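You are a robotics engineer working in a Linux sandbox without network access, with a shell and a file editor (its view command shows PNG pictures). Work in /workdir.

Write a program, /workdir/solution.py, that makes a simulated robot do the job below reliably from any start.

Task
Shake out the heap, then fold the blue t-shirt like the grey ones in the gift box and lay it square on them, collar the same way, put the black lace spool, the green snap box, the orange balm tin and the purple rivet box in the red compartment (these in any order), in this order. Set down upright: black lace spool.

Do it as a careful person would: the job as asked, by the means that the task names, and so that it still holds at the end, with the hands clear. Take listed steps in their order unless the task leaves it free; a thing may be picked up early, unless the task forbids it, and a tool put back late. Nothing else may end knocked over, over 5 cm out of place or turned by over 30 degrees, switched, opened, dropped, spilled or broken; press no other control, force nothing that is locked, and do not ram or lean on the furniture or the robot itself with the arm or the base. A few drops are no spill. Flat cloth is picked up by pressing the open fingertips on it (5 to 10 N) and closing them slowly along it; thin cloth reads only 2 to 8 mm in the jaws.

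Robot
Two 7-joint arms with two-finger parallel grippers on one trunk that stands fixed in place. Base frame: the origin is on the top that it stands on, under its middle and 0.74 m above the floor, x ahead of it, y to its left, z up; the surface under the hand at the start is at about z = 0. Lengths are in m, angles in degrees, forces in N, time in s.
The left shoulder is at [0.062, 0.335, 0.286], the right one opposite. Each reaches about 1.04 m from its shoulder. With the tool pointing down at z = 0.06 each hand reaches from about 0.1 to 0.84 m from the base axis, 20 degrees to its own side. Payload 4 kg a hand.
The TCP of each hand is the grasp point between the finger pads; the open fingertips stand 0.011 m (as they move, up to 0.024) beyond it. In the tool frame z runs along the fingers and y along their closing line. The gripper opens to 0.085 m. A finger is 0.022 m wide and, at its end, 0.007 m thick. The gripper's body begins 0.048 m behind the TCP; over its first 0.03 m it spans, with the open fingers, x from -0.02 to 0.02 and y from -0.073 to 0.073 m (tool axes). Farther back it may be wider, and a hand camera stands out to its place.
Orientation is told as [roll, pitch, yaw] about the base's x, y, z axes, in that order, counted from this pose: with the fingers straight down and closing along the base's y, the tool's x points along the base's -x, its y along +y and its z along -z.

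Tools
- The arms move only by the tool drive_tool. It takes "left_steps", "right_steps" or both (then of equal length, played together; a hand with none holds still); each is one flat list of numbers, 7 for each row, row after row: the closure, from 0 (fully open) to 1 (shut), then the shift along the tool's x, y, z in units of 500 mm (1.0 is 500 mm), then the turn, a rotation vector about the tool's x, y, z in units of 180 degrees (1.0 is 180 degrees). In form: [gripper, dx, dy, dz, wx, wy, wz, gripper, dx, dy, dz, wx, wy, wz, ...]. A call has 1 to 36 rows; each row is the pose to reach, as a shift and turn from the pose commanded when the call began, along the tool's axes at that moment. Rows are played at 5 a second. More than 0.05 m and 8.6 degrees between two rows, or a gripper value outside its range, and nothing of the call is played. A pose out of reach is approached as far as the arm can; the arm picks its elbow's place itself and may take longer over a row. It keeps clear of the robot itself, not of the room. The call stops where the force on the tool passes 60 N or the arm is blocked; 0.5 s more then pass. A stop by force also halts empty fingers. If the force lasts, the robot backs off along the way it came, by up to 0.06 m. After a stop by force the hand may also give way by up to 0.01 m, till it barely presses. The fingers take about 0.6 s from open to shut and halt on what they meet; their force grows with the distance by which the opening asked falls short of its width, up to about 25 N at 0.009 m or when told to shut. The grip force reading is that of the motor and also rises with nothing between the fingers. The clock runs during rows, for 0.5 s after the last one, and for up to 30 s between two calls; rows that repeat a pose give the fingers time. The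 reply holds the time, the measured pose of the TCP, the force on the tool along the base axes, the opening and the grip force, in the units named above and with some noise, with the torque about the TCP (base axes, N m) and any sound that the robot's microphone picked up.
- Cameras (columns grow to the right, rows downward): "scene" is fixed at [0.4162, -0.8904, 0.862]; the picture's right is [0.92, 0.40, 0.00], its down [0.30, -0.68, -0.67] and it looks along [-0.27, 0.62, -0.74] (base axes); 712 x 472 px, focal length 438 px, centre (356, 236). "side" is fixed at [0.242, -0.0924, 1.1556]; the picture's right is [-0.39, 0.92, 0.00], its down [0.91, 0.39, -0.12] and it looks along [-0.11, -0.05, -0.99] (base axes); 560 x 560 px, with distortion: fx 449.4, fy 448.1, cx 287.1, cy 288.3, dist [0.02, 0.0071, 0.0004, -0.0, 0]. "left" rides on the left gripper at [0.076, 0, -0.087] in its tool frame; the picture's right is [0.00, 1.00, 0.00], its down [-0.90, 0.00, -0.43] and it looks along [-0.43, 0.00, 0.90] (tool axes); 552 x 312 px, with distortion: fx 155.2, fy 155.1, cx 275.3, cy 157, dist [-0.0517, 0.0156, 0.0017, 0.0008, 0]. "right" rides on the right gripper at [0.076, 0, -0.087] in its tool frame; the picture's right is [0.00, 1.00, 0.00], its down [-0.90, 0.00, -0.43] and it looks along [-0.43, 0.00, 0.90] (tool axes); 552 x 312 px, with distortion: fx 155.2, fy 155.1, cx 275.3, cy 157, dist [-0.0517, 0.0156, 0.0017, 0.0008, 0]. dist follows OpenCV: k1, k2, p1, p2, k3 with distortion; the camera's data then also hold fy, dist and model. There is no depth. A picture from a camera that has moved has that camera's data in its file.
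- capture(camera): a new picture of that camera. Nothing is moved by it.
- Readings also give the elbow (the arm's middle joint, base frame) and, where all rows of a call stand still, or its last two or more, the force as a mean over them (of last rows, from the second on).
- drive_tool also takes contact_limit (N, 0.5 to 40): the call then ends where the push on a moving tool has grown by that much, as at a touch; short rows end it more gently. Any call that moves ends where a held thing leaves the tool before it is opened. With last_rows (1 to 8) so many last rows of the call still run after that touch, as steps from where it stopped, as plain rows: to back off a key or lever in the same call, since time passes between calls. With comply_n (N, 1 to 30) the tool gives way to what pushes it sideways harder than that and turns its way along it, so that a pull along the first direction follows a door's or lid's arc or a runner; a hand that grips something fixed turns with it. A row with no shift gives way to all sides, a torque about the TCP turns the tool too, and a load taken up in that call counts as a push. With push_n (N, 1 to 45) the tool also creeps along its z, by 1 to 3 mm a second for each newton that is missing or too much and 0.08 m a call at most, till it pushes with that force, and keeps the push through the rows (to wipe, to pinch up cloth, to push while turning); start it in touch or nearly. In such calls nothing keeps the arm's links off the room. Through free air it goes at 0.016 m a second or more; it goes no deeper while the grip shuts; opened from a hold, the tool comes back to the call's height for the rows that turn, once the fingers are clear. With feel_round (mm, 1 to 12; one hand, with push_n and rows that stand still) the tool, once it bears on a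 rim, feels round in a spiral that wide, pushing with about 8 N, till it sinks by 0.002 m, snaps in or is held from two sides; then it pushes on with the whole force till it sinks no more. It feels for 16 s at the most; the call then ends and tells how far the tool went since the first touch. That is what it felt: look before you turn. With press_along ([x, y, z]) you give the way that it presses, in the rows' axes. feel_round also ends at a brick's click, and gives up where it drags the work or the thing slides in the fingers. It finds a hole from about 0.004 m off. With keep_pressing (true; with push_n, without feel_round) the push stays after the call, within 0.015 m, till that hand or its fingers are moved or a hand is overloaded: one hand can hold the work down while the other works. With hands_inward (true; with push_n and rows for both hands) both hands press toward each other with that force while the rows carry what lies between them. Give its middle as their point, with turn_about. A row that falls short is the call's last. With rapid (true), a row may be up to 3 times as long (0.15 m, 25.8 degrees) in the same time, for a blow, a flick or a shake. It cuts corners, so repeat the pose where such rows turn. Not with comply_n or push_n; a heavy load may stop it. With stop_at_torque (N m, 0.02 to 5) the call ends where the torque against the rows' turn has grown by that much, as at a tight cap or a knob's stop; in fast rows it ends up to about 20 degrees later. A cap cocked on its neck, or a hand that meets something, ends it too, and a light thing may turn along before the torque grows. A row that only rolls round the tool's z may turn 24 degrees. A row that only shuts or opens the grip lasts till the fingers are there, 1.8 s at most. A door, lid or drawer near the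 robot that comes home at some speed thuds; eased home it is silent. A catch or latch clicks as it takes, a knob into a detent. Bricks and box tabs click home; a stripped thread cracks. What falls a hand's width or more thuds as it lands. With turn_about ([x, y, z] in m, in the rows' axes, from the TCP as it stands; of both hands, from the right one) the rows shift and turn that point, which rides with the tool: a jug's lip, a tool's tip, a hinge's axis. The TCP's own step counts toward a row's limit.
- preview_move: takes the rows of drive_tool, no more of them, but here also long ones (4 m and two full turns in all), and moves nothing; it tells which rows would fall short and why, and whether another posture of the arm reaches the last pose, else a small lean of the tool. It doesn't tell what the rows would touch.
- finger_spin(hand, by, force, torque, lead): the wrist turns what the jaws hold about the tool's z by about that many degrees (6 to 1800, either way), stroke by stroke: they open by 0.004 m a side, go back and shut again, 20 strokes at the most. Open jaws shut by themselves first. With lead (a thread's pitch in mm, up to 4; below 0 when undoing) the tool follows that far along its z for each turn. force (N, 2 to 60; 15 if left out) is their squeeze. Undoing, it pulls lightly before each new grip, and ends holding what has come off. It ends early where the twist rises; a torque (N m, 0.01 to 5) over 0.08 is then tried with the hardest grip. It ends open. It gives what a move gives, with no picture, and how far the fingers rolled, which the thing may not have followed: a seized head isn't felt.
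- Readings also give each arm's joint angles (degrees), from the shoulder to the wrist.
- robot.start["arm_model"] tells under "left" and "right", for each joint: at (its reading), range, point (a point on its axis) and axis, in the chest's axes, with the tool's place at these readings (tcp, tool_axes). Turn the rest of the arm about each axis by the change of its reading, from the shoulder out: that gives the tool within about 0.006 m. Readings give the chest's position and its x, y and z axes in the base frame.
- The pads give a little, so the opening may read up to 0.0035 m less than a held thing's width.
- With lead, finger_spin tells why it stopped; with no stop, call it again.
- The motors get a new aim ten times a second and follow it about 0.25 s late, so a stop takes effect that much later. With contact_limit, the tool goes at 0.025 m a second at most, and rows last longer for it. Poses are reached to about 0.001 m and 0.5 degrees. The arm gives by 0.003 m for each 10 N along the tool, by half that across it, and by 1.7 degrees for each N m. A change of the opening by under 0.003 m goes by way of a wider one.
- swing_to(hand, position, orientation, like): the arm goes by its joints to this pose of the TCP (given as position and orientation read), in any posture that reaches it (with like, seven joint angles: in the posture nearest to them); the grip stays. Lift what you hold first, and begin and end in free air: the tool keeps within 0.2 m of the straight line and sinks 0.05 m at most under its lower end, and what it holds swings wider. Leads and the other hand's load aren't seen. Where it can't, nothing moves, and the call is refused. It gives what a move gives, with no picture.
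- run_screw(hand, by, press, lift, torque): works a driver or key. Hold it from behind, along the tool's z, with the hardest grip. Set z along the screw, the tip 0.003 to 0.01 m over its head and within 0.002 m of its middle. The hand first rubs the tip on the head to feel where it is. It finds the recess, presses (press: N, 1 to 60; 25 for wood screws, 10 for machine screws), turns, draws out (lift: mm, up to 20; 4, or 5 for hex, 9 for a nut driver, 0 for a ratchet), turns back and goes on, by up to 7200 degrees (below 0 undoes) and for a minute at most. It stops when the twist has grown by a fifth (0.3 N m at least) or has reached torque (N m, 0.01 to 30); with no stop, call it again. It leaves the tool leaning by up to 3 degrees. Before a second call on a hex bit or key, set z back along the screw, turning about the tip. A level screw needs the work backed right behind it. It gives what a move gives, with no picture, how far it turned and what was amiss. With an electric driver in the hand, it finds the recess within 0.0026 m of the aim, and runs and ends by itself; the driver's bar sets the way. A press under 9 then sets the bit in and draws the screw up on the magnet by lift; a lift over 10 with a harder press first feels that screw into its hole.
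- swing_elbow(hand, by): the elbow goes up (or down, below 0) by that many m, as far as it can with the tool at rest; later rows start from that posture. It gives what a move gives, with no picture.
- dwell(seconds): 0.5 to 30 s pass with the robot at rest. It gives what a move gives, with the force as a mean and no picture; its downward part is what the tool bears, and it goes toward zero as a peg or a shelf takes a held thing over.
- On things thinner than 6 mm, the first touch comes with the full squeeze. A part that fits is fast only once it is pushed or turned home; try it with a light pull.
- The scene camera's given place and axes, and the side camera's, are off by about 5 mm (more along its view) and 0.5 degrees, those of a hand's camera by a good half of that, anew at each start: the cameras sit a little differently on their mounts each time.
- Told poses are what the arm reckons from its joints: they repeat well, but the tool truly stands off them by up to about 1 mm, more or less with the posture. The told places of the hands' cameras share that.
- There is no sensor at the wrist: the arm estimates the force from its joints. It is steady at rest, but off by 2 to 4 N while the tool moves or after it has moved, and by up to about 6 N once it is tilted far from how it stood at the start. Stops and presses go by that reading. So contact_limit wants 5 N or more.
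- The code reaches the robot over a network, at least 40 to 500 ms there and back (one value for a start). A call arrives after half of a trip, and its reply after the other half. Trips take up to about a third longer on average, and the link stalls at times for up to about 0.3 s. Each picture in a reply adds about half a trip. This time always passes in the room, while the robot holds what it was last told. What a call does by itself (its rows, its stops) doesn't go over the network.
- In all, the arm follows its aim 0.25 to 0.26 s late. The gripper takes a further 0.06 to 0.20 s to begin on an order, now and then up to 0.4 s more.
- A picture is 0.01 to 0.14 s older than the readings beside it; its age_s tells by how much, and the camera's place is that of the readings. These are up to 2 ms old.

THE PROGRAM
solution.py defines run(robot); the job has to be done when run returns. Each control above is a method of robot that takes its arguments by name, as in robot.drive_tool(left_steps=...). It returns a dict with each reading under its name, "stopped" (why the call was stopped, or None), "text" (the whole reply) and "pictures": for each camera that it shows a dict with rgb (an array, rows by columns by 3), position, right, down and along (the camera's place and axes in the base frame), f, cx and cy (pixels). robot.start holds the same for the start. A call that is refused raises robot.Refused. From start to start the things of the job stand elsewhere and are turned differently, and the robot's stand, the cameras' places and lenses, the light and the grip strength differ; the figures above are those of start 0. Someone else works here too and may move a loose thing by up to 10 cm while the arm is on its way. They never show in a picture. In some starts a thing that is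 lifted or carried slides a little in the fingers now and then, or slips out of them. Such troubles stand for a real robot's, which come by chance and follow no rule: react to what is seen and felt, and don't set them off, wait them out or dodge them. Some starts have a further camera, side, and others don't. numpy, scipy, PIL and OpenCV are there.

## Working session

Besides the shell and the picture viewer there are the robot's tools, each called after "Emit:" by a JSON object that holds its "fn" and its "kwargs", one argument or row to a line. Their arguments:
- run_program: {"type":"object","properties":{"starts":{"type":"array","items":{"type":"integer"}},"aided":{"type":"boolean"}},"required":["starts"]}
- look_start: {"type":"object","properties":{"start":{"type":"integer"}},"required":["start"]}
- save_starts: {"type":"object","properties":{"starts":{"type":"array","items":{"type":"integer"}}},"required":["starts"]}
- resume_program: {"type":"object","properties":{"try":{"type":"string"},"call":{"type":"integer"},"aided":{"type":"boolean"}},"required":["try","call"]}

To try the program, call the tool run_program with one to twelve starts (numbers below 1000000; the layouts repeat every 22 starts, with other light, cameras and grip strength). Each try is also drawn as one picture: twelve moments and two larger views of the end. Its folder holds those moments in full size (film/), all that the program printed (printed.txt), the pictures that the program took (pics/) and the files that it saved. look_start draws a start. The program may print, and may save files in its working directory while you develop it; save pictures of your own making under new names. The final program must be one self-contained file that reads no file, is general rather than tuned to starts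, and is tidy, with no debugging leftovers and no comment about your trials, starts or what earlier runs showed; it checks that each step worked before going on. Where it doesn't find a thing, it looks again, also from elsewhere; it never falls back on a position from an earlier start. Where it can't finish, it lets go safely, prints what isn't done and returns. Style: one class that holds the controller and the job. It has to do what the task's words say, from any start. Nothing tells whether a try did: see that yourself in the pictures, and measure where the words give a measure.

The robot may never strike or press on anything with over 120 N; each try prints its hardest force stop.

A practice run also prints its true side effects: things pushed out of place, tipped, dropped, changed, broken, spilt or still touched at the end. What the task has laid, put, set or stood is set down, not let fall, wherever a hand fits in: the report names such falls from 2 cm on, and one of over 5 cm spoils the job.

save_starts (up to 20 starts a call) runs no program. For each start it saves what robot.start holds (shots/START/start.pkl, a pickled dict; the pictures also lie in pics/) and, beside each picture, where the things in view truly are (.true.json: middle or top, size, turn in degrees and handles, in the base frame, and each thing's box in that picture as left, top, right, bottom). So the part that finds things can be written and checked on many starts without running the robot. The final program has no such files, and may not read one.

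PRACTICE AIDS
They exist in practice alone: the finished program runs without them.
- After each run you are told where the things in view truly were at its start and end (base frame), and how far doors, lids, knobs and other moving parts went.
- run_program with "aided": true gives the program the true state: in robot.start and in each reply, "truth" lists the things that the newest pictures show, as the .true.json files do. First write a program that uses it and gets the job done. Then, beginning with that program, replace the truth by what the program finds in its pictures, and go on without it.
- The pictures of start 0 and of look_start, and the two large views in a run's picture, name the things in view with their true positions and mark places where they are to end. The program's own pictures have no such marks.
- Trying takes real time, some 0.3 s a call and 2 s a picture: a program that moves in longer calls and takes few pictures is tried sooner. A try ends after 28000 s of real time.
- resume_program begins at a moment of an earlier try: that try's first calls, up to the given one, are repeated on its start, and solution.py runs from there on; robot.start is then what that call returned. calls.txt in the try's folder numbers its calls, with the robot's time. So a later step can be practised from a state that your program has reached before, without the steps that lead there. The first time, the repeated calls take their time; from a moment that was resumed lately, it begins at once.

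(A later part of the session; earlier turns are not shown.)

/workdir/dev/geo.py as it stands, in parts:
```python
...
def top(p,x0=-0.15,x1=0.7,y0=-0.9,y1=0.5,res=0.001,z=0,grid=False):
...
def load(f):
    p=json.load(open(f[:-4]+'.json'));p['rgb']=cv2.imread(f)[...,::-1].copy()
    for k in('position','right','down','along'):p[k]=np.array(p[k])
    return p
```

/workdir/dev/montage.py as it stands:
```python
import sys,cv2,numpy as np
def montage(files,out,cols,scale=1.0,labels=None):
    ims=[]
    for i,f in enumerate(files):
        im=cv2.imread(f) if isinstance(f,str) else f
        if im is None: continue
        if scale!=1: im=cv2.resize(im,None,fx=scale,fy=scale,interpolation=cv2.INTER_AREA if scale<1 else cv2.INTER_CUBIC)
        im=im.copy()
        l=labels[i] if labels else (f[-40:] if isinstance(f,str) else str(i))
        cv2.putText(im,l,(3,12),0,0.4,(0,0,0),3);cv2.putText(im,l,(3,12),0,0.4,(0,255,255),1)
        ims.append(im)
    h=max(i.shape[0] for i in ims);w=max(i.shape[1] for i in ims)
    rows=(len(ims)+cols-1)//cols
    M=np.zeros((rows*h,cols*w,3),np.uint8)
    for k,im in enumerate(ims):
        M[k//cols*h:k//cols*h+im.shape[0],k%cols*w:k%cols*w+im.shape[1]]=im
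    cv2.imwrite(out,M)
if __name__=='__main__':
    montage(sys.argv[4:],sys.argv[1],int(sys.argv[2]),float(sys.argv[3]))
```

Emit:
{"fn": "run_program", "kwargs": {
  "starts": [0,1,2,3],
  "aided": true
}}

```text
start 0: the program ran to its end; ended at 34 s after 14 calls; force stops 0; side effects: none; picture: runs/004_start0/film.png
truly, at the start (base frame, m): blue t-shirt middle [0.143, -0.165, 0.03], its own corners (two of the hem, then the upper outer ends) [[0.069, -0.196, 0.002], [0.152, -0.194, 0.005], [0.186, -0.239, 0.001], [0.045, -0.128, 0.001]], the middle of its top edge [0.235, -0.123, 0.009], 18% lying open; black lace spool middle [0.055, 0.185, 0.029], turned -90.0 degrees; red compartment top [0.273, -0.534, 0.004], turned -76.0 degrees; green snap box middle [0.127, 0.185, 0.022], turned -90.0 degrees; orange balm tin middle [0.199, 0.185, 0.021], turned -90.0 degrees; purple rivet box middle [0.271, 0.185, 0.022], turned -90.0 degrees
truly, at the end (base frame, m): blue t-shirt middle [0.459, -0.365, 0.018], its own corners (two of the hem, then the upper outer ends) [[0.448, -0.203, 0.001], [0.442, -0.187, 0.005], [0.504, -0.348, 0.022], [0.455, -0.3, 0.045]], the middle of its top edge [0.509, -0.497, 0.045], 29% lying open; black lace spool middle [0.055, 0.185, 0.029], turned -90.0 degrees; red compartment top [0.273, -0.534, 0.004], turned -76.0 degrees; green snap box middle [0.127, 0.185, 0.022], turned -90.0 degrees; orange balm tin middle [0.199, 0.185, 0.021], turned -90.0 degrees; purple rivet box middle [0.271, 0.185, 0.022], turned -90.0 degrees; gift tray middle [0.163, 0.185, 0.007], turned -90.0 degrees
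3  t=13.0 real=68 None 
    l [0.3996, 0.25, 0.2996] [-0.2, -0.1, 89.9] F[-2.2, 2.2, -0.5] w0.0851 g0.1 q[11, 7, -3, 101, 0, 72, 76] 
    r [0.2349, -0.1302, 0.0279] [0.0, 0.0, -170.1] F[0.3, -0.5, 0.6] w0.0429 g0.5 q[42, 31, -8, 140, 24, 10, -64]
4  t=16.4 real=92 None 
    l [0.3996, 0.25, 0.2996] [-0.2, -0.1, 89.9] F[-1.9, 1.7, -0.4] w0.0851 g0.1 q[11, 7, -3, 101, 0, 72, 76] 
    r [0.2354, -0.1301, 0.0274] [-0.3, 0.0, -169.8] F[-0.8, 1.4, 6.0] w0.0077 g19.6 q[42, 31, -8, 140, 25, 10, -63]
5  t=19.4 real=114 None 
    l [0.3996, 0.25, 0.2997] [-0.2, -0.1, 89.9] F[-2.6, 1.0, -0.3] w0.0851 g0.0 q[11, 7, -3, 101, 0, 72, 76] 
    r [0.3784, -0.1989, 0.4984] [0.3, 0.2, -170.2] F[-0.1, -1.4, -0.9] w0.0072 g19.2 q[10, 7, -15, 64, 2, 109, -15]
8  t=23.3 real=143 None 
    l [0.3996, 0.25, 0.2995] [-0.2, -0.1, 89.9] F[-0.8, 2.1, -0.6] w0.0851 g0.0 q[11, 7, -3, 101, 0, 72, 76] 
    r [0.3789, -0.1986, 0.4983] [0.4, 0.2, -170.2] F[0.3, -0.3, -1.8] w0.0072 g19.1 q[11, 7, -15, 64, 2, 109, -15]
{'name': 'blue t-shirt', 'centre': [0.341, -0.207, 0.322], 'corners': [[0.375, -0.292, 0.327], [0.397, -0.266, 0.335], [0.358, -0.138, 0.298], [0.251, -0.174, 0.136]], 'top_z': 0.509, 'own_corners': [[0.338, -0.24, 0.086], [0.322, -0.225, 0.105], [0.367, -0.178, 0.301], [0.361, -0.154, 0.275]], 'lies_open': 0.09, 'neck': [0.375, -0.196, 0.471]}
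10  t=28.3 real=183 None 
    l [0.3995, 0.25, 0.2996] [-0.2, -0.1, 89.9] F[-0.1, 1.5, -0.7] w0.0851 g0.0 q[11, 7, -3, 101, 0, 72, 76] 
    r [0.4987, -0.5011, 0.049] [0.2, 0.1, -170.2] F[1.1, -0.2, -0.7] w0.0072 g19.1 q[-29, 42, -12, 100, 13, 39, 20]
12  t=33.7 real=207 None 
    l [0.3996, 0.25, 0.2997] [-0.2, -0.1, 89.9] F[-0.2, 1.1, -0.4] w0.0851 g0.0 q[11, 7, -3, 101, 0, 72, 76] 
    r [0.3991, -0.299, 0.4485] [0.3, 0.0, -170.2] F[0.1, -0.7, 0.8] w0.0595 g0.0 q[-15, 5, -23, 76, 2, 100, 2]
{'name': 'blue t-shirt', 'centre': [0.459, -0.365, 0.018], 'corners': [[0.455, -0.541, 0.023], [0.516, -0.53, 0.038], [0.463, -0.155, 0.03], [0.361, -0.174, 0.004]], 'top_z': 0.06, 'own_corners': [[0.448, -0.203, 0.001], [0.442, -0.187, 0.005], [0.504, -0.348, 0.022], [0.455, -0.3, 0.045]], 'lies_open': 0.29, 'neck': [0.509, -0.497, 0.045]}

start 1: the program ran to its end; ended at 40 s after 14 calls; force stops 0; side effects: none; picture: runs/004_start1/film.png
truly, at the start (base frame, m): blue t-shirt middle [0.154, -0.157, 0.03], its own corners (two of the hem, then the upper outer ends) [[0.233, -0.145, 0.002], [0.152, -0.127, 0.005], [0.13, -0.074, 0.001], [0.24, -0.216, 0.001]], the middle of its top edge [0.054, -0.174, 0.009], 17% lying open; black lace spool middle [0.055, 0.185, 0.029], turned -90.0 degrees; red compartment top [0.318, -0.587, 0.004], turned -89.0 degrees; green snap box middle [0.127, 0.185, 0.022], turned -90.0 degrees; orange balm tin middle [0.199, 0.185, 0.021], turned -90.0 degrees; purple rivet box middle [0.271, 0.185, 0.022], turned -90.0 degrees
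truly, at the end (base frame, m): blue t-shirt middle [0.466, -0.304, 0.014], its own corners (two of the hem, then the upper outer ends) [[0.49, -0.316, 0.002], [0.483, -0.102, 0.002], [0.44, -0.242, 0.001], [0.478, -0.508, 0.016]], the middle of its top edge [0.457, -0.289, 0.002], 39% lying open; black lace spool middle [0.055, 0.185, 0.029], turned -90.0 degrees; red compartment top [0.318, -0.587, 0.004], turned -89.0 degrees; green snap box middle [0.127, 0.185, 0.022], turned -90.0 degrees; orange balm tin middle [0.199, 0.185, 0.021], turned -90.0 degrees; purple rivet box middle [0.271, 0.185, 0.022], turned -90.0 degrees; gift tray middle [0.163, 0.185, 0.007], turned -90.0 degrees
3  t=13.1 real=64 None 
    l [0.3996, 0.2501, 0.2996] [-0.3, 0.0, 90.1] F[0.0, -1.1, -0.8] w0.0853 g0.1 q[20, 6, 8, 101, -1, 72, 78] 
    r [0.2589, -0.1982, 0.0301] [-0.1, -0.2, -170.1] F[1.4, -0.3, 2.6] w0.0425 g0.1 q[27, 30, -8, 144, 33, 7, -56]
4  t=21.7 real=125 None 
    l [0.3995, 0.2502, 0.2996] [-0.3, 0.0, 90.1] F[1.3, -1.6, -1.3] w0.0853 g0.0 q[20, 6, 8, 101, -1, 72, 78] 
    r [0.2587, -0.1983, 0.027] [-0.3, -0.1, -169.9] F[1.3, -0.1, 7.3] w0.0077 g1.8 q[28, 30, -7, 145, 33, 6, -56]
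5  t=24.8 real=148 None 
    l [0.3996, 0.2501, 0.2997] [-0.3, -0.1, 90.1] F[0.8, -1.7, -1.4] w0.0853 g0.1 q[20, 6, 8, 101, -1, 72, 78] 
    r [0.3791, -0.1979, 0.4981] [0.2, 0.1, -170.0] F[0.0, -0.3, 2.4] w0.0053 g22.8 q[1, 8, -27, 63, 4, 109, -16]
8  t=28.9 real=179 None 
    l [0.3996, 0.2501, 0.2996] [-0.2, 0.0, 90.1] F[0.3, -1.0, 0.4] w0.0853 g0.2 q[20, 6, 8, 101, -1, 72, 78] 
    r [0.3789, -0.1981, 0.4981] [0.2, 0.2, -169.9] F[0.9, 0.4, -0.2] w0.0053 g22.8 q[3, 8, -24, 64, 4, 109, -16]
{'name': 'blue t-shirt', 'centre': [0.349, -0.2, 0.259], 'corners': [[0.412, -0.268, 0.207], [0.428, -0.158, 0.121], [0.274, -0.158, 0.108], [0.253, -0.229, 0.148]], 'top_z': 0.495, 'own_corners': [[0.412, -0.268, 0.207], [0.353, -0.132, 0.038], [0.328, -0.209, 0.04], [0.36, -0.207, 0.469]], 'lies_open': 0.11, 'neck': [0.353, -0.224, 0.238]}
10  t=34.2 real=217 None 
    l [0.3998, 0.2495, 0.3] [-0.3, 0.0, 90.0] F[0.3, 0.5, 1.7] w0.0853 g0.1 q[21, 6, 8, 101, -1, 72, 78] 
    r [0.5, -0.5013, 0.0496] [0.2, 0.1, -170.0] F[0.9, 0.4, 1.8] w0.0053 g23.1 q[-35, 43, -22, 100, 23, 41, 12]
12  t=39.5 real=230 None 
    l [0.3998, 0.2497, 0.2999] [-0.3, 0.0, 90.1] F[-0.4, 0.3, 0.6] w0.0853 g0.0 q[20, 6, 8, 101, -1, 72, 78] 
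    r [0.3998, -0.2985, 0.4487] [0.2, 0.1, -170.0] F[1.0, 0.4, 0.2] w0.0601 g0.1 q[-26, 6, -36, 75, 4, 100, 1]
{'name': 'blue t-shirt', 'centre': [0.466, -0.304, 0.014], 'corners': [[0.463, -0.521, 0.026], [0.517, -0.521, 0.034], [0.487, -0.084, 0.018], [0.378, -0.139, 0.014]], 'top_z': 0.042, 'own_corners': [[0.49, -0.316, 0.002], [0.483, -0.102, 0.002], [0.44, -0.242, 0.001], [0.478, -0.508, 0.016]], 'lies_open': 0.39, 'neck': [0.457, -0.289, 0.002]}

start 2: the program ran to its end; ended at 18 s after 14 calls; force stops 0; side effects: none; picture: runs/004_start2/film.png
truly, at the start (base frame, m): blue t-shirt middle [0.142, -0.157, 0.03], its own corners (two of the hem, then the upper outer ends) [[0.086, -0.1, 0.002], [0.118, -0.176, 0.005], [0.088, -0.225, 0.001], [0.139, -0.052, 0.001]], the middle of its top edge [0.214, -0.228, 0.009], 18% lying open; black lace spool middle [0.055, 0.185, 0.029], turned -90.0 degrees; red compartment top [0.294, -0.616, 0.004], turned -108.0 degrees; green snap box middle [0.127, 0.185, 0.022], turned -90.0 degrees; orange balm tin middle [0.199, 0.185, 0.021], turned -90.0 degrees; purple rivet box middle [0.271, 0.185, 0.022], turned -90.0 degrees
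truly, at the end (base frame, m): blue t-shirt middle [0.142, -0.157, 0.03], its own corners (two of the hem, then the upper outer ends) [[0.086, -0.1, 0.002], [0.118, -0.176, 0.005], [0.088, -0.225, 0.001], [0.139, -0.052, 0.001]], the middle of its top edge [0.214, -0.228, 0.009], 18% lying open; black lace spool middle [0.055, 0.185, 0.029], turned -90.0 degrees; red compartment top [0.294, -0.616, 0.004], turned -108.0 degrees; green snap box middle [0.127, 0.185, 0.022], turned -90.0 degrees; orange balm tin middle [0.199, 0.185, 0.021], turned -90.0 degrees; purple rivet box middle [0.271, 0.185, 0.022], turned -90.0 degrees; gift tray middle [0.163, 0.185, 0.007], turned -90.0 degrees
3  t=5.5 real=5 None 
    l [0.4234, 0.2166, 0.2971] [-0.1, 0.1, 75.0] F[1.1, 0.6, -0.5] w0.0853 g0.0 q[13, 11, -5, 96, 1, 73, 87] 
    r [0.3862, -0.2922, 0.2829] [0.2, -0.2, -67.3] F[-0.3, -0.6, 0.5] w0.0424 g0.1 q[55, 66, 132, 108, -50, 117, -175]
4  t=8.2 real=8 None 
    l [0.4234, 0.2166, 0.2971] [-0.1, 0.1, 75.0] F[1.2, 0.5, -0.3] w0.0853 g0.0 q[13, 11, -5, 96, 1, 73, 87] 
    r [0.3862, -0.2922, 0.2706] [0.2, -0.2, -67.3] F[-1.8, 1.0, 1.2] w0.0 g16.5 q[55, 67, 131, 110, -51, 116, -174]
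5  t=9.6 real=10 None 
    l [0.4234, 0.2166, 0.297] [0.0, 0.1, 75.0] F[0.7, 0.8, -0.4] w0.0853 g0.1 q[13, 11, -5, 96, 1, 73, 87] 
    r [0.2459, -0.2442, 0.2151] [0.5, -0.3, -67.2] F[-0.1, -0.5, -1.5] w0.0 g16.8 q[76, 69, 144, 133, -36, 108, -170]
8  t=11.3 real=14 None 
    l [0.4233, 0.2166, 0.2971] [-0.1, 0.0, 75.0] F[1.0, 0.8, -0.1] w0.0853 g0.1 q[13, 11, -5, 96, 1, 73, 87] 
    r [0.2458, -0.2446, 0.1232] [0.2, -0.1, -67.3] F[-0.8, 0.1, -0.2] w0.0 g16.8 q[75, 75, 131, 145, -48, 99, -169]
{'name': 'blue t-shirt', 'centre': [0.142, -0.157, 0.03], 'corners': [[0.221, -0.245, 0.006], [0.192, -0.071, 0.009], [0.11, -0.028, 0.014], [0.08, -0.243, 0.012]], 'top_z': 0.088, 'own_corners': [[0.086, -0.1, 0.002], [0.118, -0.176, 0.005], [0.088, -0.225, 0.001], [0.139, -0.052, 0.001]], 'lies_open': 0.18, 'neck': [0.214, -0.228, 0.009]}
10  t=12.6 real=17 None 
    l [0.4234, 0.2166, 0.297] [-0.1, 0.1, 75.0] F[0.9, 0.2, -1.0] w0.0853 g0.0 q[13, 11, -5, 96, 1, 73, 87] 
    r [0.2915, -0.2014, 0.1759] [0.3, 0.0, -66.8] F[-0.9, 0.8, -0.5] w0.0 g17.6 q[73, 81, 138, 130, -49, 118, -175]
12  t=17.5 real=22 None 
    l [0.4234, 0.2166, 0.2969] [0.0, 0.0, 75.0] F[1.5, -0.5, -1.3] w0.0853 g0.1 q[13, 11, -5, 96, 1, 73, 87] 
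    r [0.4412, -0.386, 0.3445] [0.4, -0.2, -66.8] F[-1.5, 1.0, 0.2] w0.0592 g0.1 q[39, 56, 124, 90, -52, 117, -175]
{'name': 'blue t-shirt', 'centre': [0.142, -0.157, 0.03], 'corners': [[0.221, -0.245, 0.006], [0.192, -0.071, 0.009], [0.11, -0.028, 0.014], [0.08, -0.243, 0.012]], 'top_z': 0.088, 'own_corners': [[0.086, -0.1, 0.002], [0.118, -0.176, 0.005], [0.088, -0.225, 0.001], [0.139, -0.052, 0.001]], 'lies_open': 0.18, 'neck': [0.214, -0.228, 0.009]}

start 3: the program ran to its end; ended at 32 s after 14 calls; force stops 0; side effects: none; picture: runs/004_start3/film.png
truly, at the start (base frame, m): blue t-shirt middle [0.152, -0.155, 0.03], its own corners (two of the hem, then the upper outer ends) [[0.218, -0.109, 0.002], [0.137, -0.128, 0.005], [0.094, -0.091, 0.001], [0.256, -0.17, 0.001]], the middle of its top edge [0.07, -0.214, 0.009], 18% lying open; black lace spool middle [0.055, 0.185, 0.029], turned -90.0 degrees; red compartment top [0.305, -0.552, 0.004], turned -94.0 degrees; green snap box middle [0.127, 0.185, 0.022], turned -90.0 degrees; orange balm tin middle [0.199, 0.185, 0.021], turned -90.0 degrees; purple rivet box middle [0.271, 0.185, 0.022], turned -90.0 degrees
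truly, at the end (base frame, m): blue t-shirt middle [0.48, -0.287, 0.016], its own corners (two of the hem, then the upper outer ends) [[0.473, -0.256, 0.004], [0.473, -0.175, 0.002], [0.476, -0.252, 0.001], [0.519, -0.501, 0.021]], the middle of its top edge [0.445, -0.27, 0.002], 32% lying open; black lace spool middle [0.055, 0.185, 0.029], turned -90.0 degrees; red compartment top [0.305, -0.552, 0.004], turned -94.0 degrees; green snap box middle [0.127, 0.185, 0.022], turned -90.0 degrees; orange balm tin middle [0.199, 0.185, 0.021], turned -90.0 degrees; purple rivet box middle [0.271, 0.185, 0.022], turned -90.0 degrees; gift tray middle [0.163, 0.185, 0.007], turned -90.0 degrees
3  t=8.3 real=26 None 
    l [0.3997, 0.25, 0.3] [-0.1, 0.0, 89.9] F[0.9, -1.0, -0.7] w0.0852 g0.1 q[11, 7, -2, 101, 0, 72, 77] 
    r [0.2649, -0.1458, 0.0307] [0.2, -0.1, -170.0] F[0.3, -2.2, 2.1] w0.0425 g0.1 q[35, 31, -9, 138, 23, 13, -55]
4  t=15.5 real=80 None 
    l [0.3997, 0.25, 0.3] [-0.1, 0.0, 89.9] F[2.0, -0.5, 0.5] w0.0852 g0.0 q[11, 7, -2, 101, 0, 72, 77] 
    r [0.2648, -0.146, 0.0264] [0.3, -0.1, -170.0] F[0.6, -1.3, 6.5] w0.0036 g35.7 q[36, 32, -8, 138, 23, 12, -56]
5  t=18.4 real=102 None 
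    l [0.3997, 0.2499, 0.3001] [-0.1, 0.0, 89.9] F[-1.3, -1.7, 0.4] w0.0852 g0.1 q[11, 7, -2, 101, 0, 72, 77] 
    r [0.3792, -0.2027, 0.498] [-0.1, 0.0, -170.1] F[0.4, -0.7, 0.5] w0.0036 g35.4 q[8, 7, -17, 64, 2, 109, -14]
8  t=22.1 real=129 None 
    l [0.3997, 0.25, 0.3] [-0.1, 0.0, 89.9] F[0.3, 0.3, -0.1] w0.0852 g0.0 q[11, 7, -2, 101, 0, 72, 77] 
    r [0.3793, -0.2024, 0.4983] [-0.1, 0.1, -170.1] F[-0.4, -1.5, 0.0] w0.0036 g35.9 q[9, 7, -16, 64, 2, 109, -14]
{'name': 'blue t-shirt', 'centre': [0.36, -0.202, 0.248], 'corners': [[0.299, -0.263, 0.197], [0.455, -0.198, 0.143], [0.377, -0.126, 0.037], [0.281, -0.167, 0.086]], 'top_z': 0.492, 'own_corners': [[0.332, -0.261, 0.195], [0.37, -0.136, 0.023], [0.381, -0.217, 0.03], [0.399, -0.207, 0.441]], 'lies_open': 0.11, 'neck': [0.345, -0.261, 0.23]}
10  t=27.1 real=164 None 
    l [0.3997, 0.25, 0.3] [-0.1, 0.0, 89.9] F[0.8, 0.1, 0.7] w0.0852 g0.0 q[11, 7, -2, 101, 0, 72, 77] 
    r [0.5, -0.5002, 0.0466] [-0.2, 0.0, -170.1] F[1.1, -0.8, 2.1] w0.0036 g36.0 q[-31, 42, -15, 100, 15, 40, 18]
12  t=31.4 real=181 None 
    l [0.3997, 0.2499, 0.3] [-0.1, 0.0, 89.9] F[0.3, 0.0, -0.9] w0.0852 g0.0 q[11, 7, -2, 101, 0, 72, 77] 
    r [0.3994, -0.3018, 0.448] [-0.2, 0.2, -170.2] F[0.1, -2.4, 0.3] w0.0593 g0.0 q[-18, 5, -26, 76, 2, 99, 3]
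{'name': 'blue t-shirt', 'centre': [0.48, -0.287, 0.016], 'corners': [[0.518, -0.52, 0.012], [0.565, -0.143, 0.019], [0.392, -0.119, 0.016], [0.464, -0.504, 0.008]], 'top_z': 0.042, 'own_corners': [[0.473, -0.256, 0.004], [0.473, -0.175, 0.002], [0.476, -0.252, 0.001], [0.519, -0.501, 0.021]], 'lies_open': 0.32, 'neck': [0.445, -0.27, 0.002]}
```

```bash
cd /workdir; ls runs/004_start1/pics | grep png | tr '\n' ' '; python3 -c "
import pickle
for s in range(0,40):
    d=pickle.load(open(f'shots/{s}/start.pkl','rb'))
    print(s,[round(a) for a in d['left_joint angles']],[round(a) for a in d['right_joint angles']]) if s<22 else 0
"
cd dev; python3 -c "
from geo import *
from montage import montage
import glob
L=[]
for s in (0,1,3):
    f=sorted(glob.glob(f'../runs/004_start{s}/pics/*scene.png'))
    L+=[f[2]]
for s in (0,1,3):
    f=sorted(glob.glob(f'../runs/004_start{s}/pics/*right.png'))
    L+=[top(load(f[-1]),0.25,0.72,-0.65,0.05,0.001,0.02)]
montage(L,'m1.png',3,0.8)
"
```

```text
000_left.png 000_right.png 000_scene.png 000_side.png 009_scene.png 010_side.png 012_scene.png 018_scene.png 019_right.png 0 [22, 25, -20, 65, 8, 92, 139] [-38, 30, -76, 82, 29, 90, 145]
1 [30, 24, -8, 65, 3, 92, 143] [-38, 31, -77, 83, 30, 89, 143]
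2 [21, 37, -20, 61, 12, 84, 142] [27, 27, 58, 89, -23, 77, -146]
3 [22, 23, -20, 66, 8, 91, 140] [-39, 34, -80, 86, 34, 88, 140]
4 [16, 36, -23, 62, 13, 85, 143] [27, 30, 58, 83, -26, 80, -149]
5 [22, 14, -24, 84, 6, 84, 135] [-42, 30, -79, 82, 29, 91, 145]
6 [7, 28, -47, 67, 20, 92, 131] [-44, 31, -82, 84, 31, 90, 144]
7 [24, 24, -18, 65, 7, 92, 140] [40, 20, 61, 98, -18, 73, -156]
8 [24, 23, -16, 67, 6, 91, 142] [-39, 28, -75, 80, 27, 92, 147]
9 [27, 23, -12, 66, 4, 91, 143] [-39, 32, -78, 84, 31, 89, 142]
10 [8, 21, -31, 80, 11, 82, 141] [-47, 37, -88, 91, 37, 88, 138]
11 [15, 24, -27, 78, 11, 80, 138] [-128, -42, -75, 100, -41, 92, -124]
12 [28, 13, -16, 81, 4, 86, 136] [120, -32, 73, 103, 31, 88, 130]
13 [24, 24, -17, 65, 7, 92, 141] [23, 32, 55, 80, -26, 80, -148]
14 [32, 27, -10, 60, 4, 93, 140] [33, 20, 63, 82, -18, 89, -151]
15 [21, 23, -19, 70, 7, 88, 141] [-35, 33, -62, 86, 29, 79, 151]
16 [-1, 22, -43, 81, 15, 82, 138] [120, -29, 74, 98, 28, 91, 132]
17 [28, 26, -14, 62, 6, 92, 140] [17, 32, 54, 80, -26, 80, -144]
18 [2, 25, -40, 89, 17, 72, 136] [118, -42, 77, 100, 41, 90, 135]
19 [24, 24, -16, 66, 6, 91, 141] [41, 21, 69, 93, -20, 80, -149]
20 [21, 37, -21, 56, 12, 89, 142] [-34, 32, -60, 86, 28, 78, 151]
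21 [12, 24, -30, 81, 12, 78, 138] [-42, 33, -82, 86, 33, 89, 141]
```

View /workdir/dev/m1.png

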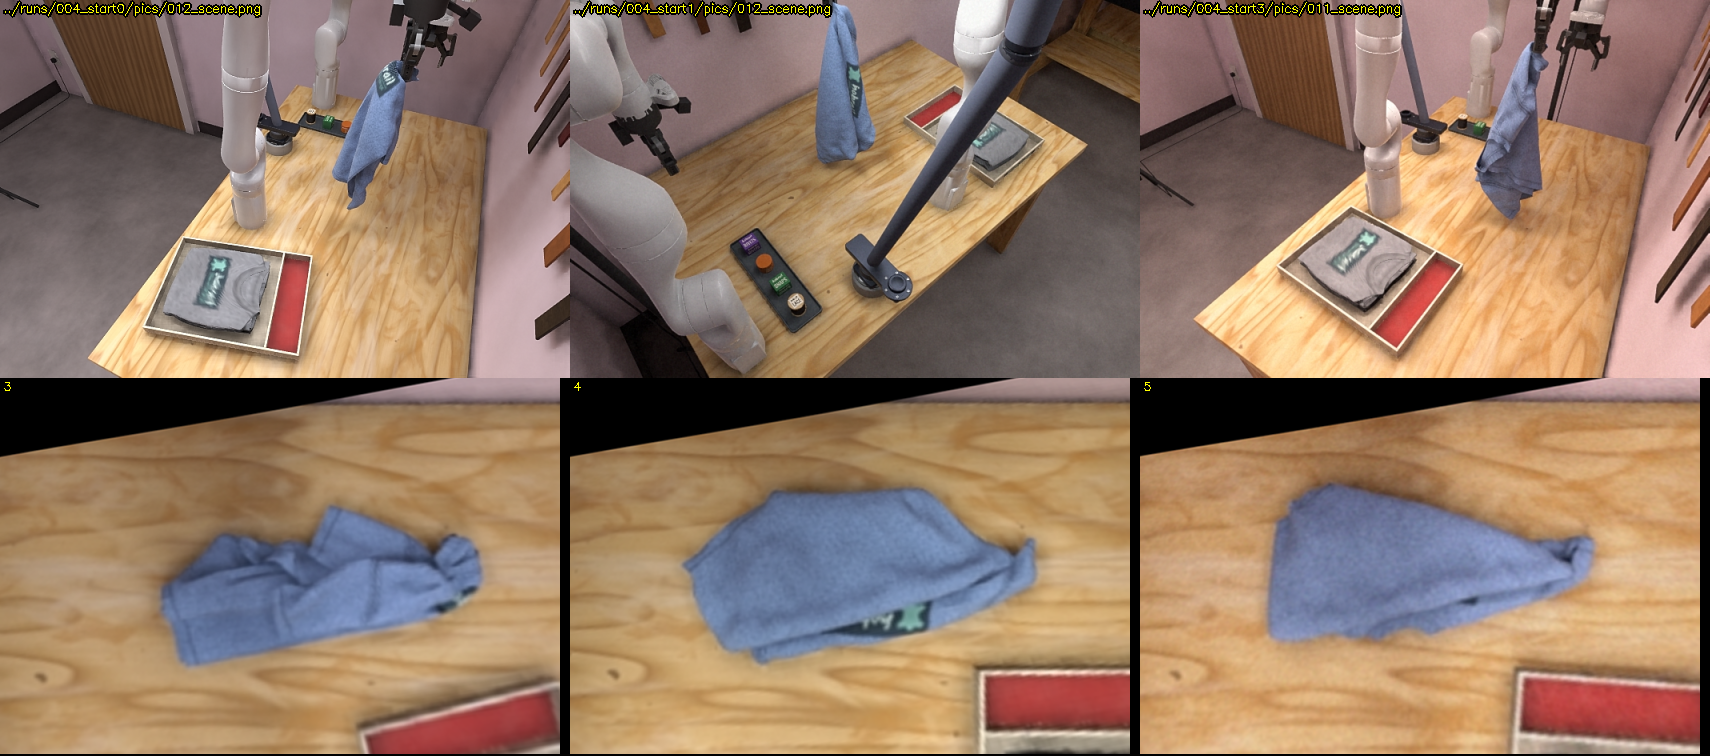

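```bash
cd /workdir/dev; cat > kin.py <<'E'
import numpy as np, math
from scipy.spatial.transform import Rotation
DOWN = np.diag([-1.0, 1.0, -1.0])
def rpy(roll=0.0, pitch=0.0, yaw=0.0):
    return Rotation.from_euler("xyz", [roll, pitch, yaw], degrees=True).as_matrix() @ DOWN
def fk(m,q):
    R=np.eye(3);t=np.zeros(3);pts=[]
    for a,p,ax,qq in zip(m['at'],m['point'],m['axis'],q):
        p=np.array(p);pts.append(R@p+t)
        r=Rotation.from_rotvec(np.array(ax)/np.linalg.norm(ax)*math.radians(qq-a)).as_matrix()
        t=t+R@(p-r@p);R=R@r
    c=np.array([0,0,0.2858])
    return R@np.array(m['tcp'])+t+c,R@np.array(m['tool_axes']).T,np.array(pts)+c
def ik(hand,p,R,sw=0):
    s=1 if hand=='left' else -1
    S=np.array([0.06,0.33*s,0.286]);L1,L2,L3=0.421,0.314,0.3095
    W=p-L3*R[:,2];d=np.linalg.norm(W-S);n=(W-S)/d
    if d>L1+L2: return None
    up=np.array([0,0,1.])-n[2]*n;up/=np.linalg.norm(up)
    up=Rotation.from_rotvec(n*math.radians(sw)).apply(up)
    a=(L1*L1-L2*L2+d*d)/(2*d);E=S+a*n+math.sqrt(L1*L1-a*a)*up
    u=(E-S)/L1;f=(W-E)/L2;h=np.cross(up,n)
    A=np.column_stack([np.cross(h,u),h,u]);B=np.column_stack([np.cross(h,f),h,f])
    def zyz(M):
        a,b,c=Rotation.from_matrix(M).as_euler('ZYZ',degrees=True);return np.array([a,b,c]),np.array([(a+360)%360-180,-b,(c+360)%360-180])
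    q1=min(zyz(A),key=lambda v:abs(v[2]));q2=min(zyz(B.T@R@np.diag([-1,-1,1.])),key=lambda v:abs(v[0]))
    return np.array([-s*q1[0],q1[1],s*q1[2],math.degrees(math.acos(u@f)),s*q2[0],q2[1],s*q2[2]])
if __name__=='__main__':
    import pickle
    d=pickle.load(open('../shots/0/start.pkl','rb'))
    for h in('left','right'):
        for p,R,sw in (([0.4,0,0.3],rpy(0,0,180),0),([0.3,0.1,0.1],rpy(10,20,100),30)):
            q=ik(h,np.array(p),R,sw);P,RR,pts=fk(d['arm_model'][h],q);print(q.round(),(P-p).round(3),np.abs(RR-R).max().round(3),pts[3].round(2))
    from geo import *
    rows=[]
    for s,px in((0,[(0,461),(215,560)]),(5,[(560,163),(474,560)]),(2,[(283,0),(560,160)])):
        p=load(f'../shots/{s}/pics/000_side.png')
        for u,v in px:
            r=p['along']+p['right']*(u-p['cx'])/p['f']+p['down']*(v-p['cy'])/p['f']
            print(s,p['position'][[0,2]],r[0]/-r[2]);rows.append([1,r[0]/-r[2],p['position'][0]+r[0]/-r[2]*p['position'][2]])
    rows=np.array(rows);print(np.linalg.lstsq(rows[:,:2],rows[:,2])[0])
E
python3 kin.py
```

```text
[ 44.  23.  -0.  78.  -0.  78. -44.] [-0.001 -0.001 -0.   ] 0.0 [0.18 0.22 0.67]
[ 64.  35.  56. 132. -68.  57. 124.] [ 0.009 -0.006 -0.007] 0.0 [0.17 0.11 0.63]
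[ 44.  23.  -0.  78.  -0.  78. -44.] [-0.001  0.001 -0.   ] 0.0 [ 0.18 -0.22  0.67]
[  47.   57.  -36.   67.   29.   88. -164.] [-0.002 -0.004  0.006] 0.0 [ 0.3  -0.08  0.52]
0 [0.242  1.1556] 0.4731605395206577
0 [0.242  1.1556] 0.47327916805528036
5 [0.2329 1.1715] 0.4461680627491372
5 [0.2329 1.1715] 0.4665336201832078
2 [-7.0000e-04  1.5641e+00] 0.5642746076978786
2 [-7.0000e-04  1.5641e+00] 0.5507696297243203
[0.30481869 1.01757747]
```

```bash
cd /workdir/dev; cat > core.py <<'E'
import math

import cv2
import numpy as np
from scipy import ndimage, optimize
from scipy.spatial.transform import Rotation

HANDS = ("left", "right")
CELL = 0.002
MAP_ORIGIN = np.array([-0.12, -0.86])
MAP_SHAPE = (420, 640)


class Trouble(Exception):
    """A step could not be completed."""


def unit(v):
    v = np.asarray(v, float)
    return v / max(np.linalg.norm(v), 1e-9)


def direction(angle):
    return np.array([math.cos(math.radians(angle)), math.sin(math.radians(angle))])


def bearing(v):
    return math.degrees(math.atan2(v[1], v[0]))


def near(angle, reference, period=360.0):
    """The angle, shifted by whole periods to lie nearest to the reference."""
    return reference + (angle - reference + period / 2) % period - period / 2


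def pose(xy, z, heading, lean=(0.0, 0.0)):
    """A tool pose: place, bearing of the camera's side, and lean of the fingers along x and y."""
    return np.array([xy[0], xy[1], z, heading, lean[0], lean[1]], float)


def at_height(p, z):
    return np.array([p[0], p[1], z, *p[3:]])


def tool_axes(p):
    lean = Rotation.from_rotvec([p[5], -p[4], 0.0], degrees=True)
    return (lean * Rotation.from_euler("z", p[3], degrees=True)).as_matrix() @ np.diag([1.0, -1.0, -1.0])


def tip_length(closure):
    """How far the fingertips stand beyond the TCP."""
    return 0.024 - 0.0572 + math.sqrt(0.0572 ** 2 - (0.0425 * (1 - closure) - 0.006) ** 2)


def project(picture, points):
    """Pixels of points given in the base frame; far outside where the camera cannot see them."""
    rel = np.asarray(points, float) - picture["position"]
    depth = np.maximum(rel @ picture["along"], 1e-6)
    x, y = rel @ picture["right"] / depth, rel @ picture["down"] / depth
    r = x * x + y * y
    k1, k2, p1, p2, k3 = picture.get("dist", np.zeros(5))
    s = 1 + r * (k1 + r * (k2 + r * k3))
    u = picture["f"] * (x * s + 2 * p1 * x * y + p2 * (r + 2 * x * x)) + picture["cx"]
    v = picture.get("fy", picture["f"]) * (y * s + p1 * (r + 2 * y * y) + 2 * p2 * x * y) + picture["cy"]
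    return np.where((r < 6)[..., None], np.stack([u, v], -1), -1e3)


def cell_places(cells):
    return MAP_ORIGIN + CELL * np.asarray(cells, float)


MAP_XY = cell_places(np.moveaxis(np.indices(MAP_SHAPE), 0, -1))


def plan_view(picture, z):
    """The picture drawn on the level plane at height z; black where it shows nothing."""
    uv = project(picture, np.dstack([MAP_XY, np.full(MAP_SHAPE, z)])).astype(np.float32)
    return cv2.remap(np.asarray(picture["rgb"], np.float32), uv[..., 0], uv[..., 1], cv2.INTER_LINEAR)


def largest_part(mask):
    labels, count = ndimage.label(mask)
    if not count:
        return mask
    return labels == 1 + np.argmax(np.bincount(labels.ravel())[1:])


def shirt_mask(view):
    r, g, b = np.moveaxis(view, -1, 0)
    blue = (b > 1.2 * r + 4) & (g > r) & (b > 1.08 * g)
    blue &= (np.linalg.norm(MAP_XY, axis=-1) > 0.08) & (MAP_XY[..., 0] > 0.03)
    core = largest_part(ndimage.binary_opening(blue, iterations=1))
    printed = (g > 1.08 * r + 2) & (b > r)
    core = ndimage.binary_propagation(core, mask=core | ndimage.binary_opening(printed | blue))
    return ndimage.binary_fill_holes(core | ndimage.binary_dilation(core, iterations=2) & (b > 0.92 * r))


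class Job:
    def __init__(self, robot):
        self.robot = robot
        self.now = robot.start
        chest = np.array(robot.start["chest position"])
        self.shoulder = {"left": np.array([0.06, 0.33, 0.286]), "right": np.array([0.06, -0.33, 0.286])}
        self.aim = {h: self.measured(h) for h in HANDS}
        self.grip = {h: 1.0 if self.now[h + "_grip_force"] > 5 else float(np.clip(1 - self.width(h) / 0.085, 0, 1))
                     for h in HANDS}

    # ------------------------------------------------------------------ control

    def note(self, *a):
        pass

    def show(self, *a, **k):
        pass

    def call(self, name, **arguments):
        reply = getattr(self.robot, name)(**arguments)
        self.now = {**self.now, **reply}
        return reply

    def picture(self, camera):
        return self.call("capture", camera=camera)["pictures"][camera]

    def width(self, hand):
        return self.now[hand + "_gripper_width"]

    def force(self, hand):
        return np.array(self.now[hand + "_wrist_force"], float)

    def azimuth(self, hand, xy):
        return bearing(np.asarray(xy[:2]) - self.shoulder[hand][:2])

    def measured(self, hand):
        place = self.now[hand + "_position"]
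        axes = Rotation.from_euler("xyz", self.now[hand + "_orientation"], degrees=True).as_matrix() * [-1, 1, -1]
        lean = unit(axes[:2, 2]) * math.degrees(math.acos(min(1.0, -axes[2, 2])))
        upright = Rotation.from_rotvec([-lean[1], lean[0], 0.0], degrees=True).apply(axes[:, 0])
        return pose(place, place[2], near(bearing(upright), self.azimuth(hand, place)), lean)

    def posture(self, hand, p, swivel=0.0):
        """Joint angles for a pose with the elbow swivelled from the top; None if out of reach."""
        upper, fore, hand_length = 0.421, 0.314, 0.31
        axes = tool_axes(p)
        wrist = p[:3] - hand_length * axes[:, 2] - self.shoulder[hand]
        reach, along = np.linalg.norm(wrist), unit(wrist)
        if not upper - fore < reach < upper + fore:
            return None
        out = Rotation.from_rotvec(along * swivel, degrees=True).apply(unit([0, 0, 1] - along[2] * along))
        foot = (upper ** 2 - fore ** 2 + reach ** 2) / (2 * reach)
        elbow = foot * along + math.sqrt(upper ** 2 - foot ** 2) * out
        hinge = np.cross(out, along)
        first, second = (np.column_stack([np.cross(hinge, v), hinge, v]) for v in (unit(elbow), unit(wrist - elbow)))

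        def ball_joint(matrix, small):
            a, c = bearing(matrix[:2, 2]), bearing([-matrix[2, 0], matrix[2, 1]])
            b = math.degrees(math.acos(np.clip(matrix[2, 2], -1, 1)))
            return min((a, b, c), (near(a + 180, 0), -b, near(c + 180, 0)), key=lambda q: abs(q[small]))

        q1, q2, q3 = ball_joint(first, 2)
        q5, q6, q7 = ball_joint(second.T @ (axes * [-1, -1, 1]), 0)
        q4 = math.degrees(math.acos(first[:, 2] @ second[:, 2]))
        side = 1 if hand == "left" else -1
        return np.array([-side * q1, q2, side * q3, q4, side * q5, q6, side * q7])

    def reach(self, hand, xy, z, heading, lean=(0.0, 0.0)):
        """The pose with the least further lean, outward or inward, that the arm takes with ease."""
        outward = direction(self.azimuth(hand, xy))
        for extra in sorted(range(-40, 80, 2), key=abs):
            p = pose(xy, z, heading, lean + extra * outward)
            q = self.posture(hand, p)
            if q is not None and 35 < q[3] < 138 and abs(q[5]) < 108:
                return p
        raise Trouble(f"the {hand} hand cannot reach {np.round(xy, 2)}")

    def heading_for(self, hand, xy, closing):
        """The camera's side for jaws that close along this bearing, well within the wrist's range."""
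        return near(closing + 90, self.azimuth(hand, xy), 180)

    def play(self, tracks, **options):
        """Play lists of (pose, closure) for one or both hands; tell why they stopped, if they did."""
        for first in range(0, len(next(iter(tracks.values()))), 36):
            steps = {}
            for hand, track in tracks.items():
                origin, axes = self.aim[hand][:3], tool_axes(self.aim[hand])
                steps[hand + "_steps"] = [
                    float(v) for p, closure in track[first:first + 36]
                    for v in (closure, *(axes.T @ (p[:3] - origin) / 0.5),
                              *(Rotation.from_matrix(axes.T @ tool_axes(p)).as_rotvec() / math.pi))]
            stopped = self.call("drive_tool", **steps, **options)["stopped"]
            for hand, track in tracks.items():
                wanted, self.grip[hand] = track[first:first + 36][-1]
                got = self.measured(hand)
                missed = np.linalg.norm(got[:3] - wanted[:3]) > 0.008 or np.abs(got[3:] - wanted[3:]).max() > 3
                self.aim[hand] = got if stopped or missed or "push_n" in options else wanted
            if stopped:
                return stopped
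        return None

    def move(self, ways, step=0.045, grip=None, rest=0, **options):
        """Take one or both hands through their way points, in step with each other."""
        ways = {h: np.vstack([self.aim[h], way]) for h, way in ways.items()}
        tracks = {h: [] for h in ways}
        for k in range(1, len(next(iter(ways.values())))):
            changes = [way[k] - way[k - 1] for way in ways.values()]
            rows = max(1, *(math.ceil(max(np.linalg.norm(c[:3]) / step, np.linalg.norm(c[3:]) / 8.0)) for c in changes))
            while True:
                legs = {h: np.linspace(way[k - 1], way[k], rows + 1) for h, way in ways.items()}
                turns = [Rotation.from_matrix([tool_axes(p) for p in leg]) for leg in legs.values()]
                if max((t[:-1].inv() * t[1:]).magnitude().max() for t in turns) < math.radians(8.4):
                    break
                rows += 1
            for h, leg in legs.items():
                tracks[h] += [(p, self.grip[h] if grip is None else grip) for p in leg[1:]]
        return self.play({h: track + track[-1:] * rest for h, track in tracks.items()}, **options)

    def jaws(self, hands, *closures, **options):
        return self.play({h: [(self.aim[h], c) for c in closures] for h in hands}, **options)

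    def swing(self, hand, p, swivel=0.0):
        """Go to a pose by the joints, into the posture with this swivel of the elbow."""
        turn = Rotation.from_matrix(tool_axes(p) * [-1, 1, -1]).as_euler("xyz", degrees=True)
        self.call("swing_to", hand=hand, position=p[:3].tolist(), orientation=turn.tolist(),
                  like=self.posture(hand, p, swivel).tolist())
        self.aim[hand] = self.measured(hand)
E
cat > devtools.py <<'E'


import time, pickle
class Dev(Job):
    def __init__(self, robot):
        self.n = 0; self.t0 = time.time(); self.logf = open('log.txt', 'w'); self.k = 0; self.last_truth=None
        super().__init__(robot)
    def note(self, *a):
        print(*[np.round(x, 3).tolist() if isinstance(x, (np.ndarray, float, np.floating)) else x for x in a], file=self.logf, flush=True)
    def truth(self, name='blue t-shirt'):
        for t in self.now.get('truth') or []:
            if t['name'] == name: return t
    def call(self, name, **a):
        try:
            r = super().call(name, **a)
        except self.robot.Refused as e:
            self.note('REFUSED', name, str(e)); raise
        self.n += 1
        if name == 'capture':
            t = self.truth()
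            self.note(f'#{self.n} cap', a['camera'], *( (t.get('own_corners'), t.get('neck'), t.get('lies_open'), t.get('top_z')) if t else ()))
        elif name != 'preview_move':
            s = ''
            for h in HANDS:
                if h + '_steps' in a or a.get('hand') == h:
                    m = self.measured(h)
                    s += f" | {h[0]} {np.round(m[:3],4).tolist()} {[round(v) for v in m[3:]]} F{r[h+'_wrist_force']} w{r[h+'_gripper_width']} g{r[h+'_grip_force']} q{[round(v) for v in r[h+'_joint angles']]}".replace(', ', ' ')
            self.note(f"#{self.n} {name[:5]} t={r['time']:.1f}/{time.time()-self.t0:.0f}", s, ('STOP ' + r['stopped']) if r.get('stopped') else '')
            extra = [l for l in r['text'].split('\n') if l and not l.startswith(('time', 'left_', 'right_', 'chest', 'left joints allow', 'right joints allow', 'stopped in'))]
            if extra: self.note('   TEXT', *extra)
        return r
    def show(self, name, view, mask=None, points=(), lines=()):
        im = cv2.resize(np.clip(view[..., ::-1], 0, 255).astype(np.uint8), None, fx=2, fy=2, interpolation=cv2.INTER_CUBIC)
        px = lambda p: ((np.asarray(p)[..., :2] - MAP_ORIGIN) / CELL * 2 + 0.5)[..., ::-1].round().astype(np.int32)
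        if mask is not None:
            cs, _ = cv2.findContours(cv2.resize(mask.astype(np.uint8), None, fx=2, fy=2, interpolation=cv2.INTER_NEAREST), cv2.RETR_LIST, cv2.CHAIN_APPROX_NONE)
            cv2.drawContours(im, cs, -1, (255, 255, 255), 1)
        for l in lines: cv2.polylines(im, [px(l)], True, (0, 255, 0), 1)
        for i, p in enumerate(points): cv2.circle(im, tuple(int(v) for v in px(p)), 5, [(0, 0, 255), (0, 255, 255), (255, 0, 255), (0, 255, 0)][i % 4], -1)
        cv2.imwrite(f'v{self.n:03d}_{name}.jpg', im[::-1, ::-1])
E
cat > job.py <<'E'

    # ------------------------------------------------------------------ cloth handling

    def lookout(self, hand, y=None):
        return self.reach(hand, (0.43, {"left": 0.05, "right": -0.3}[hand] if y is None else y), 0.44, 0.0)

    def see_shirt(self, hand, z=0.005):
        view = plan_view(self.picture(hand), z)
        return view, shirt_mask(view)

    def pinch(self, spots, opening=0.5, z=0.0, above=0.1):
        """Pinch up cloth at the spots, given for each hand as (place, heading)."""
        low = z + tip_length(opening) + 0.005
        self.move({h: [self.reach(h, xy, low + above, heading), self.reach(h, xy, low + 0.02, heading)]
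                   for h, (xy, heading) in spots.items()}, grip=opening)
        self.move({h: self.reach(h, xy, low, heading) for h, (xy, heading) in spots.items()}, step=0.01)
        self.jaws(spots, opening, opening, opening, *np.linspace(opening, 1, 5)[1:], push_n=7)
        self.note('pinched', [self.width(h) for h in spots])

    def shake(self, hands, depth=0.12, times=2):
        self.play({h: [(self.aim[h] - [0, 0, dz, 0, 0, 0], 1.0) for dz in (depth, depth, 0, 0) * times] for h in hands},
                  rapid=True)

    def release(self, hands, opening=0.5, rise=0.1):
        self.jaws(hands, opening)
        self.move({h: self.aim[h] + [0, 0, rise, 0, 0, 0] for h in hands})

    def corner(self, mask, score, radius=0.035):
        places = MAP_XY[mask]
        tip = places[np.argmax(score(places))]
        return tip, places[np.linalg.norm(places - tip, axis=1) < radius].mean(0)

    def hang_and_trail(self):
        here = self.aim["right"]
        top = self.reach("right", (0.46, 0.0), 0.66, 40.0, 45 * direction(40))
        self.move({"right": [at_height(here, 0.2), top], "left": [self.reach("left", (0.42, 0.33), 0.4, 0.0)] * 2})
        self.shake(["right"])
        self.picture("scene")
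        self.move({"right": [self.reach("right", (0.5, 0.1), 0.62, 45.0, 50 * direction(45)),
                             self.reach("right", (0.52, -0.5), 0.1, -90.0),
                             self.reach("right", (0.52, -0.68), 0.045, -90.0)]}, step=0.04)
        self.move({"left": self.lookout("left", -0.1)})
        view, mask = self.see_shirt("left")
        held = self.aim["right"][:2]
        tip, spot = self.corner(mask, lambda p: np.linalg.norm(p - held, axis=1))
        self.show("trail", view, mask, [tip, spot, held])
        self.note("length", np.linalg.norm(tip - held))
        return tip, spot
E
cat > e3.py <<'E'

def run(robot):
    j=Dev(robot)
    j.swing('left', j.reach('left',(0.42,0.2),0.4,0.0))
    j.swing('right', j.reach('right',(0.33,-0.25),0.4,0.0))
    view,mask=j.see_shirt('right',0.015)
    tip,spot=j.corner(mask,lambda p:p@direction(35))
    j.show('heap',view,mask,[tip,spot])
    mid=MAP_XY[mask].mean(0)
    j.pinch({'right':(spot,j.heading_for('right',spot,bearing(spot-mid)+90))})
    for k in range(3):
        tip,spot=j.hang_and_trail()
        if k==2: break
        j.release(['right'])
        j.move({'left':j.reach("left", (0.42, 0.33), 0.4, 0.0)})
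        j.pinch({'right':(spot,90.0)})
    held=j.aim['right'][:2]
    j.pinch({'left':(spot,90.0)})
    span=np.linalg.norm(spot-held)
    def pair(x,z,s,y=-0.1): return {h:j.reach(h,(x,y+sg*s/2),z,90.0*sg) for h,sg in(('left',1),('right',-1))}
    j.move(pair(0.45,0.2,span-0.01,-0.25))
    j.move(pair(0.36,0.47,span))
    j.shake(HANDS,0.08)
    j.picture('scene')
    j.move(pair(0.24,0.44,span),rest=2)
    j.move(pair(0.58,0.1,span));j.move(pair(0.62,0.04,span))
    j.release(HANDS)
    j.move({h:j.lookout(h) for h in HANDS})
    for h in HANDS:
        j.show('diag',*j.see_shirt(h))
E
cat > mk.sh <<'E'
cd /workdir/dev; cat core.py job.py devtools.py $1 > ../solution.py; python3 -c "import ast;ast.parse(open('../solution.py').read())"; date
E
sh mk.sh e3.py; cd ..; python3 -c "
import pickle,solution as S,numpy as np
class R: start=pickle.load(open('shots/0/start.pkl','rb'))
j=S.Job(R);print(j.aim)
for a in [('right',(0.46,0),0.66,40,45*S.direction(40)),('right',(0.5,0.1),0.62,45,50*S.direction(45)),('left',(0.43,-0.1),0.44,0),('left',(0.5,-0.15),0.03,90),('right',(0.24,-0.38),0.44,-90),('left',(0.62,0.18),0.04,90)]:
    p=j.reach(*a);print(p,j.posture(a[0],p).round(), S.tool_axes(p)[:,2].round(2))
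"
```

```text
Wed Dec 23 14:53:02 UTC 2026
{'left': array([ 4.562e-01,  5.950e-02,  3.704e-01, -1.800e+02, -0.000e+00,
       -0.000e+00]), 'right': array([  0.4665,  -0.2788,   0.351 , 179.9   ,  -0.    ,   0.    ])}
[ 0.46        0.          0.66       40.         34.47199994 28.92544244] [39.  5. -0. 51. -1. 79.  1.] [ 0.54  0.45 -0.71]
[ 0.5         0.1         0.62       45.         35.35533906 35.35533906] [44. 12. -0. 55. -1. 63.  1.] [ 0.54  0.54 -0.64]
[ 0.43       -0.1         0.44        0.          5.21793532 -6.06408699] [ 49.  33.   0.  37.  -0. 102. -49.] [ 0.09 -0.11 -0.99]
[ 5.0e-01 -1.5e-01  3.0e-02  9.0e+01  0.0e+00  0.0e+00] [  47.   62.    0.   55.    0.   63. -137.] [ 0.  0. -1.]
[  0.24  -0.38   0.44 -90.     0.     0.  ] [-16. -17.  -0.  96.  -0. 101. -74.] [ 0.  0. -1.]
[6.2e-01 1.8e-01 4.0e-02 9.0e+01 0.0e+00 0.0e+00] [  15.   52.    0.   76.   -0.   52. -105.] [ 0.  0. -1.]
```

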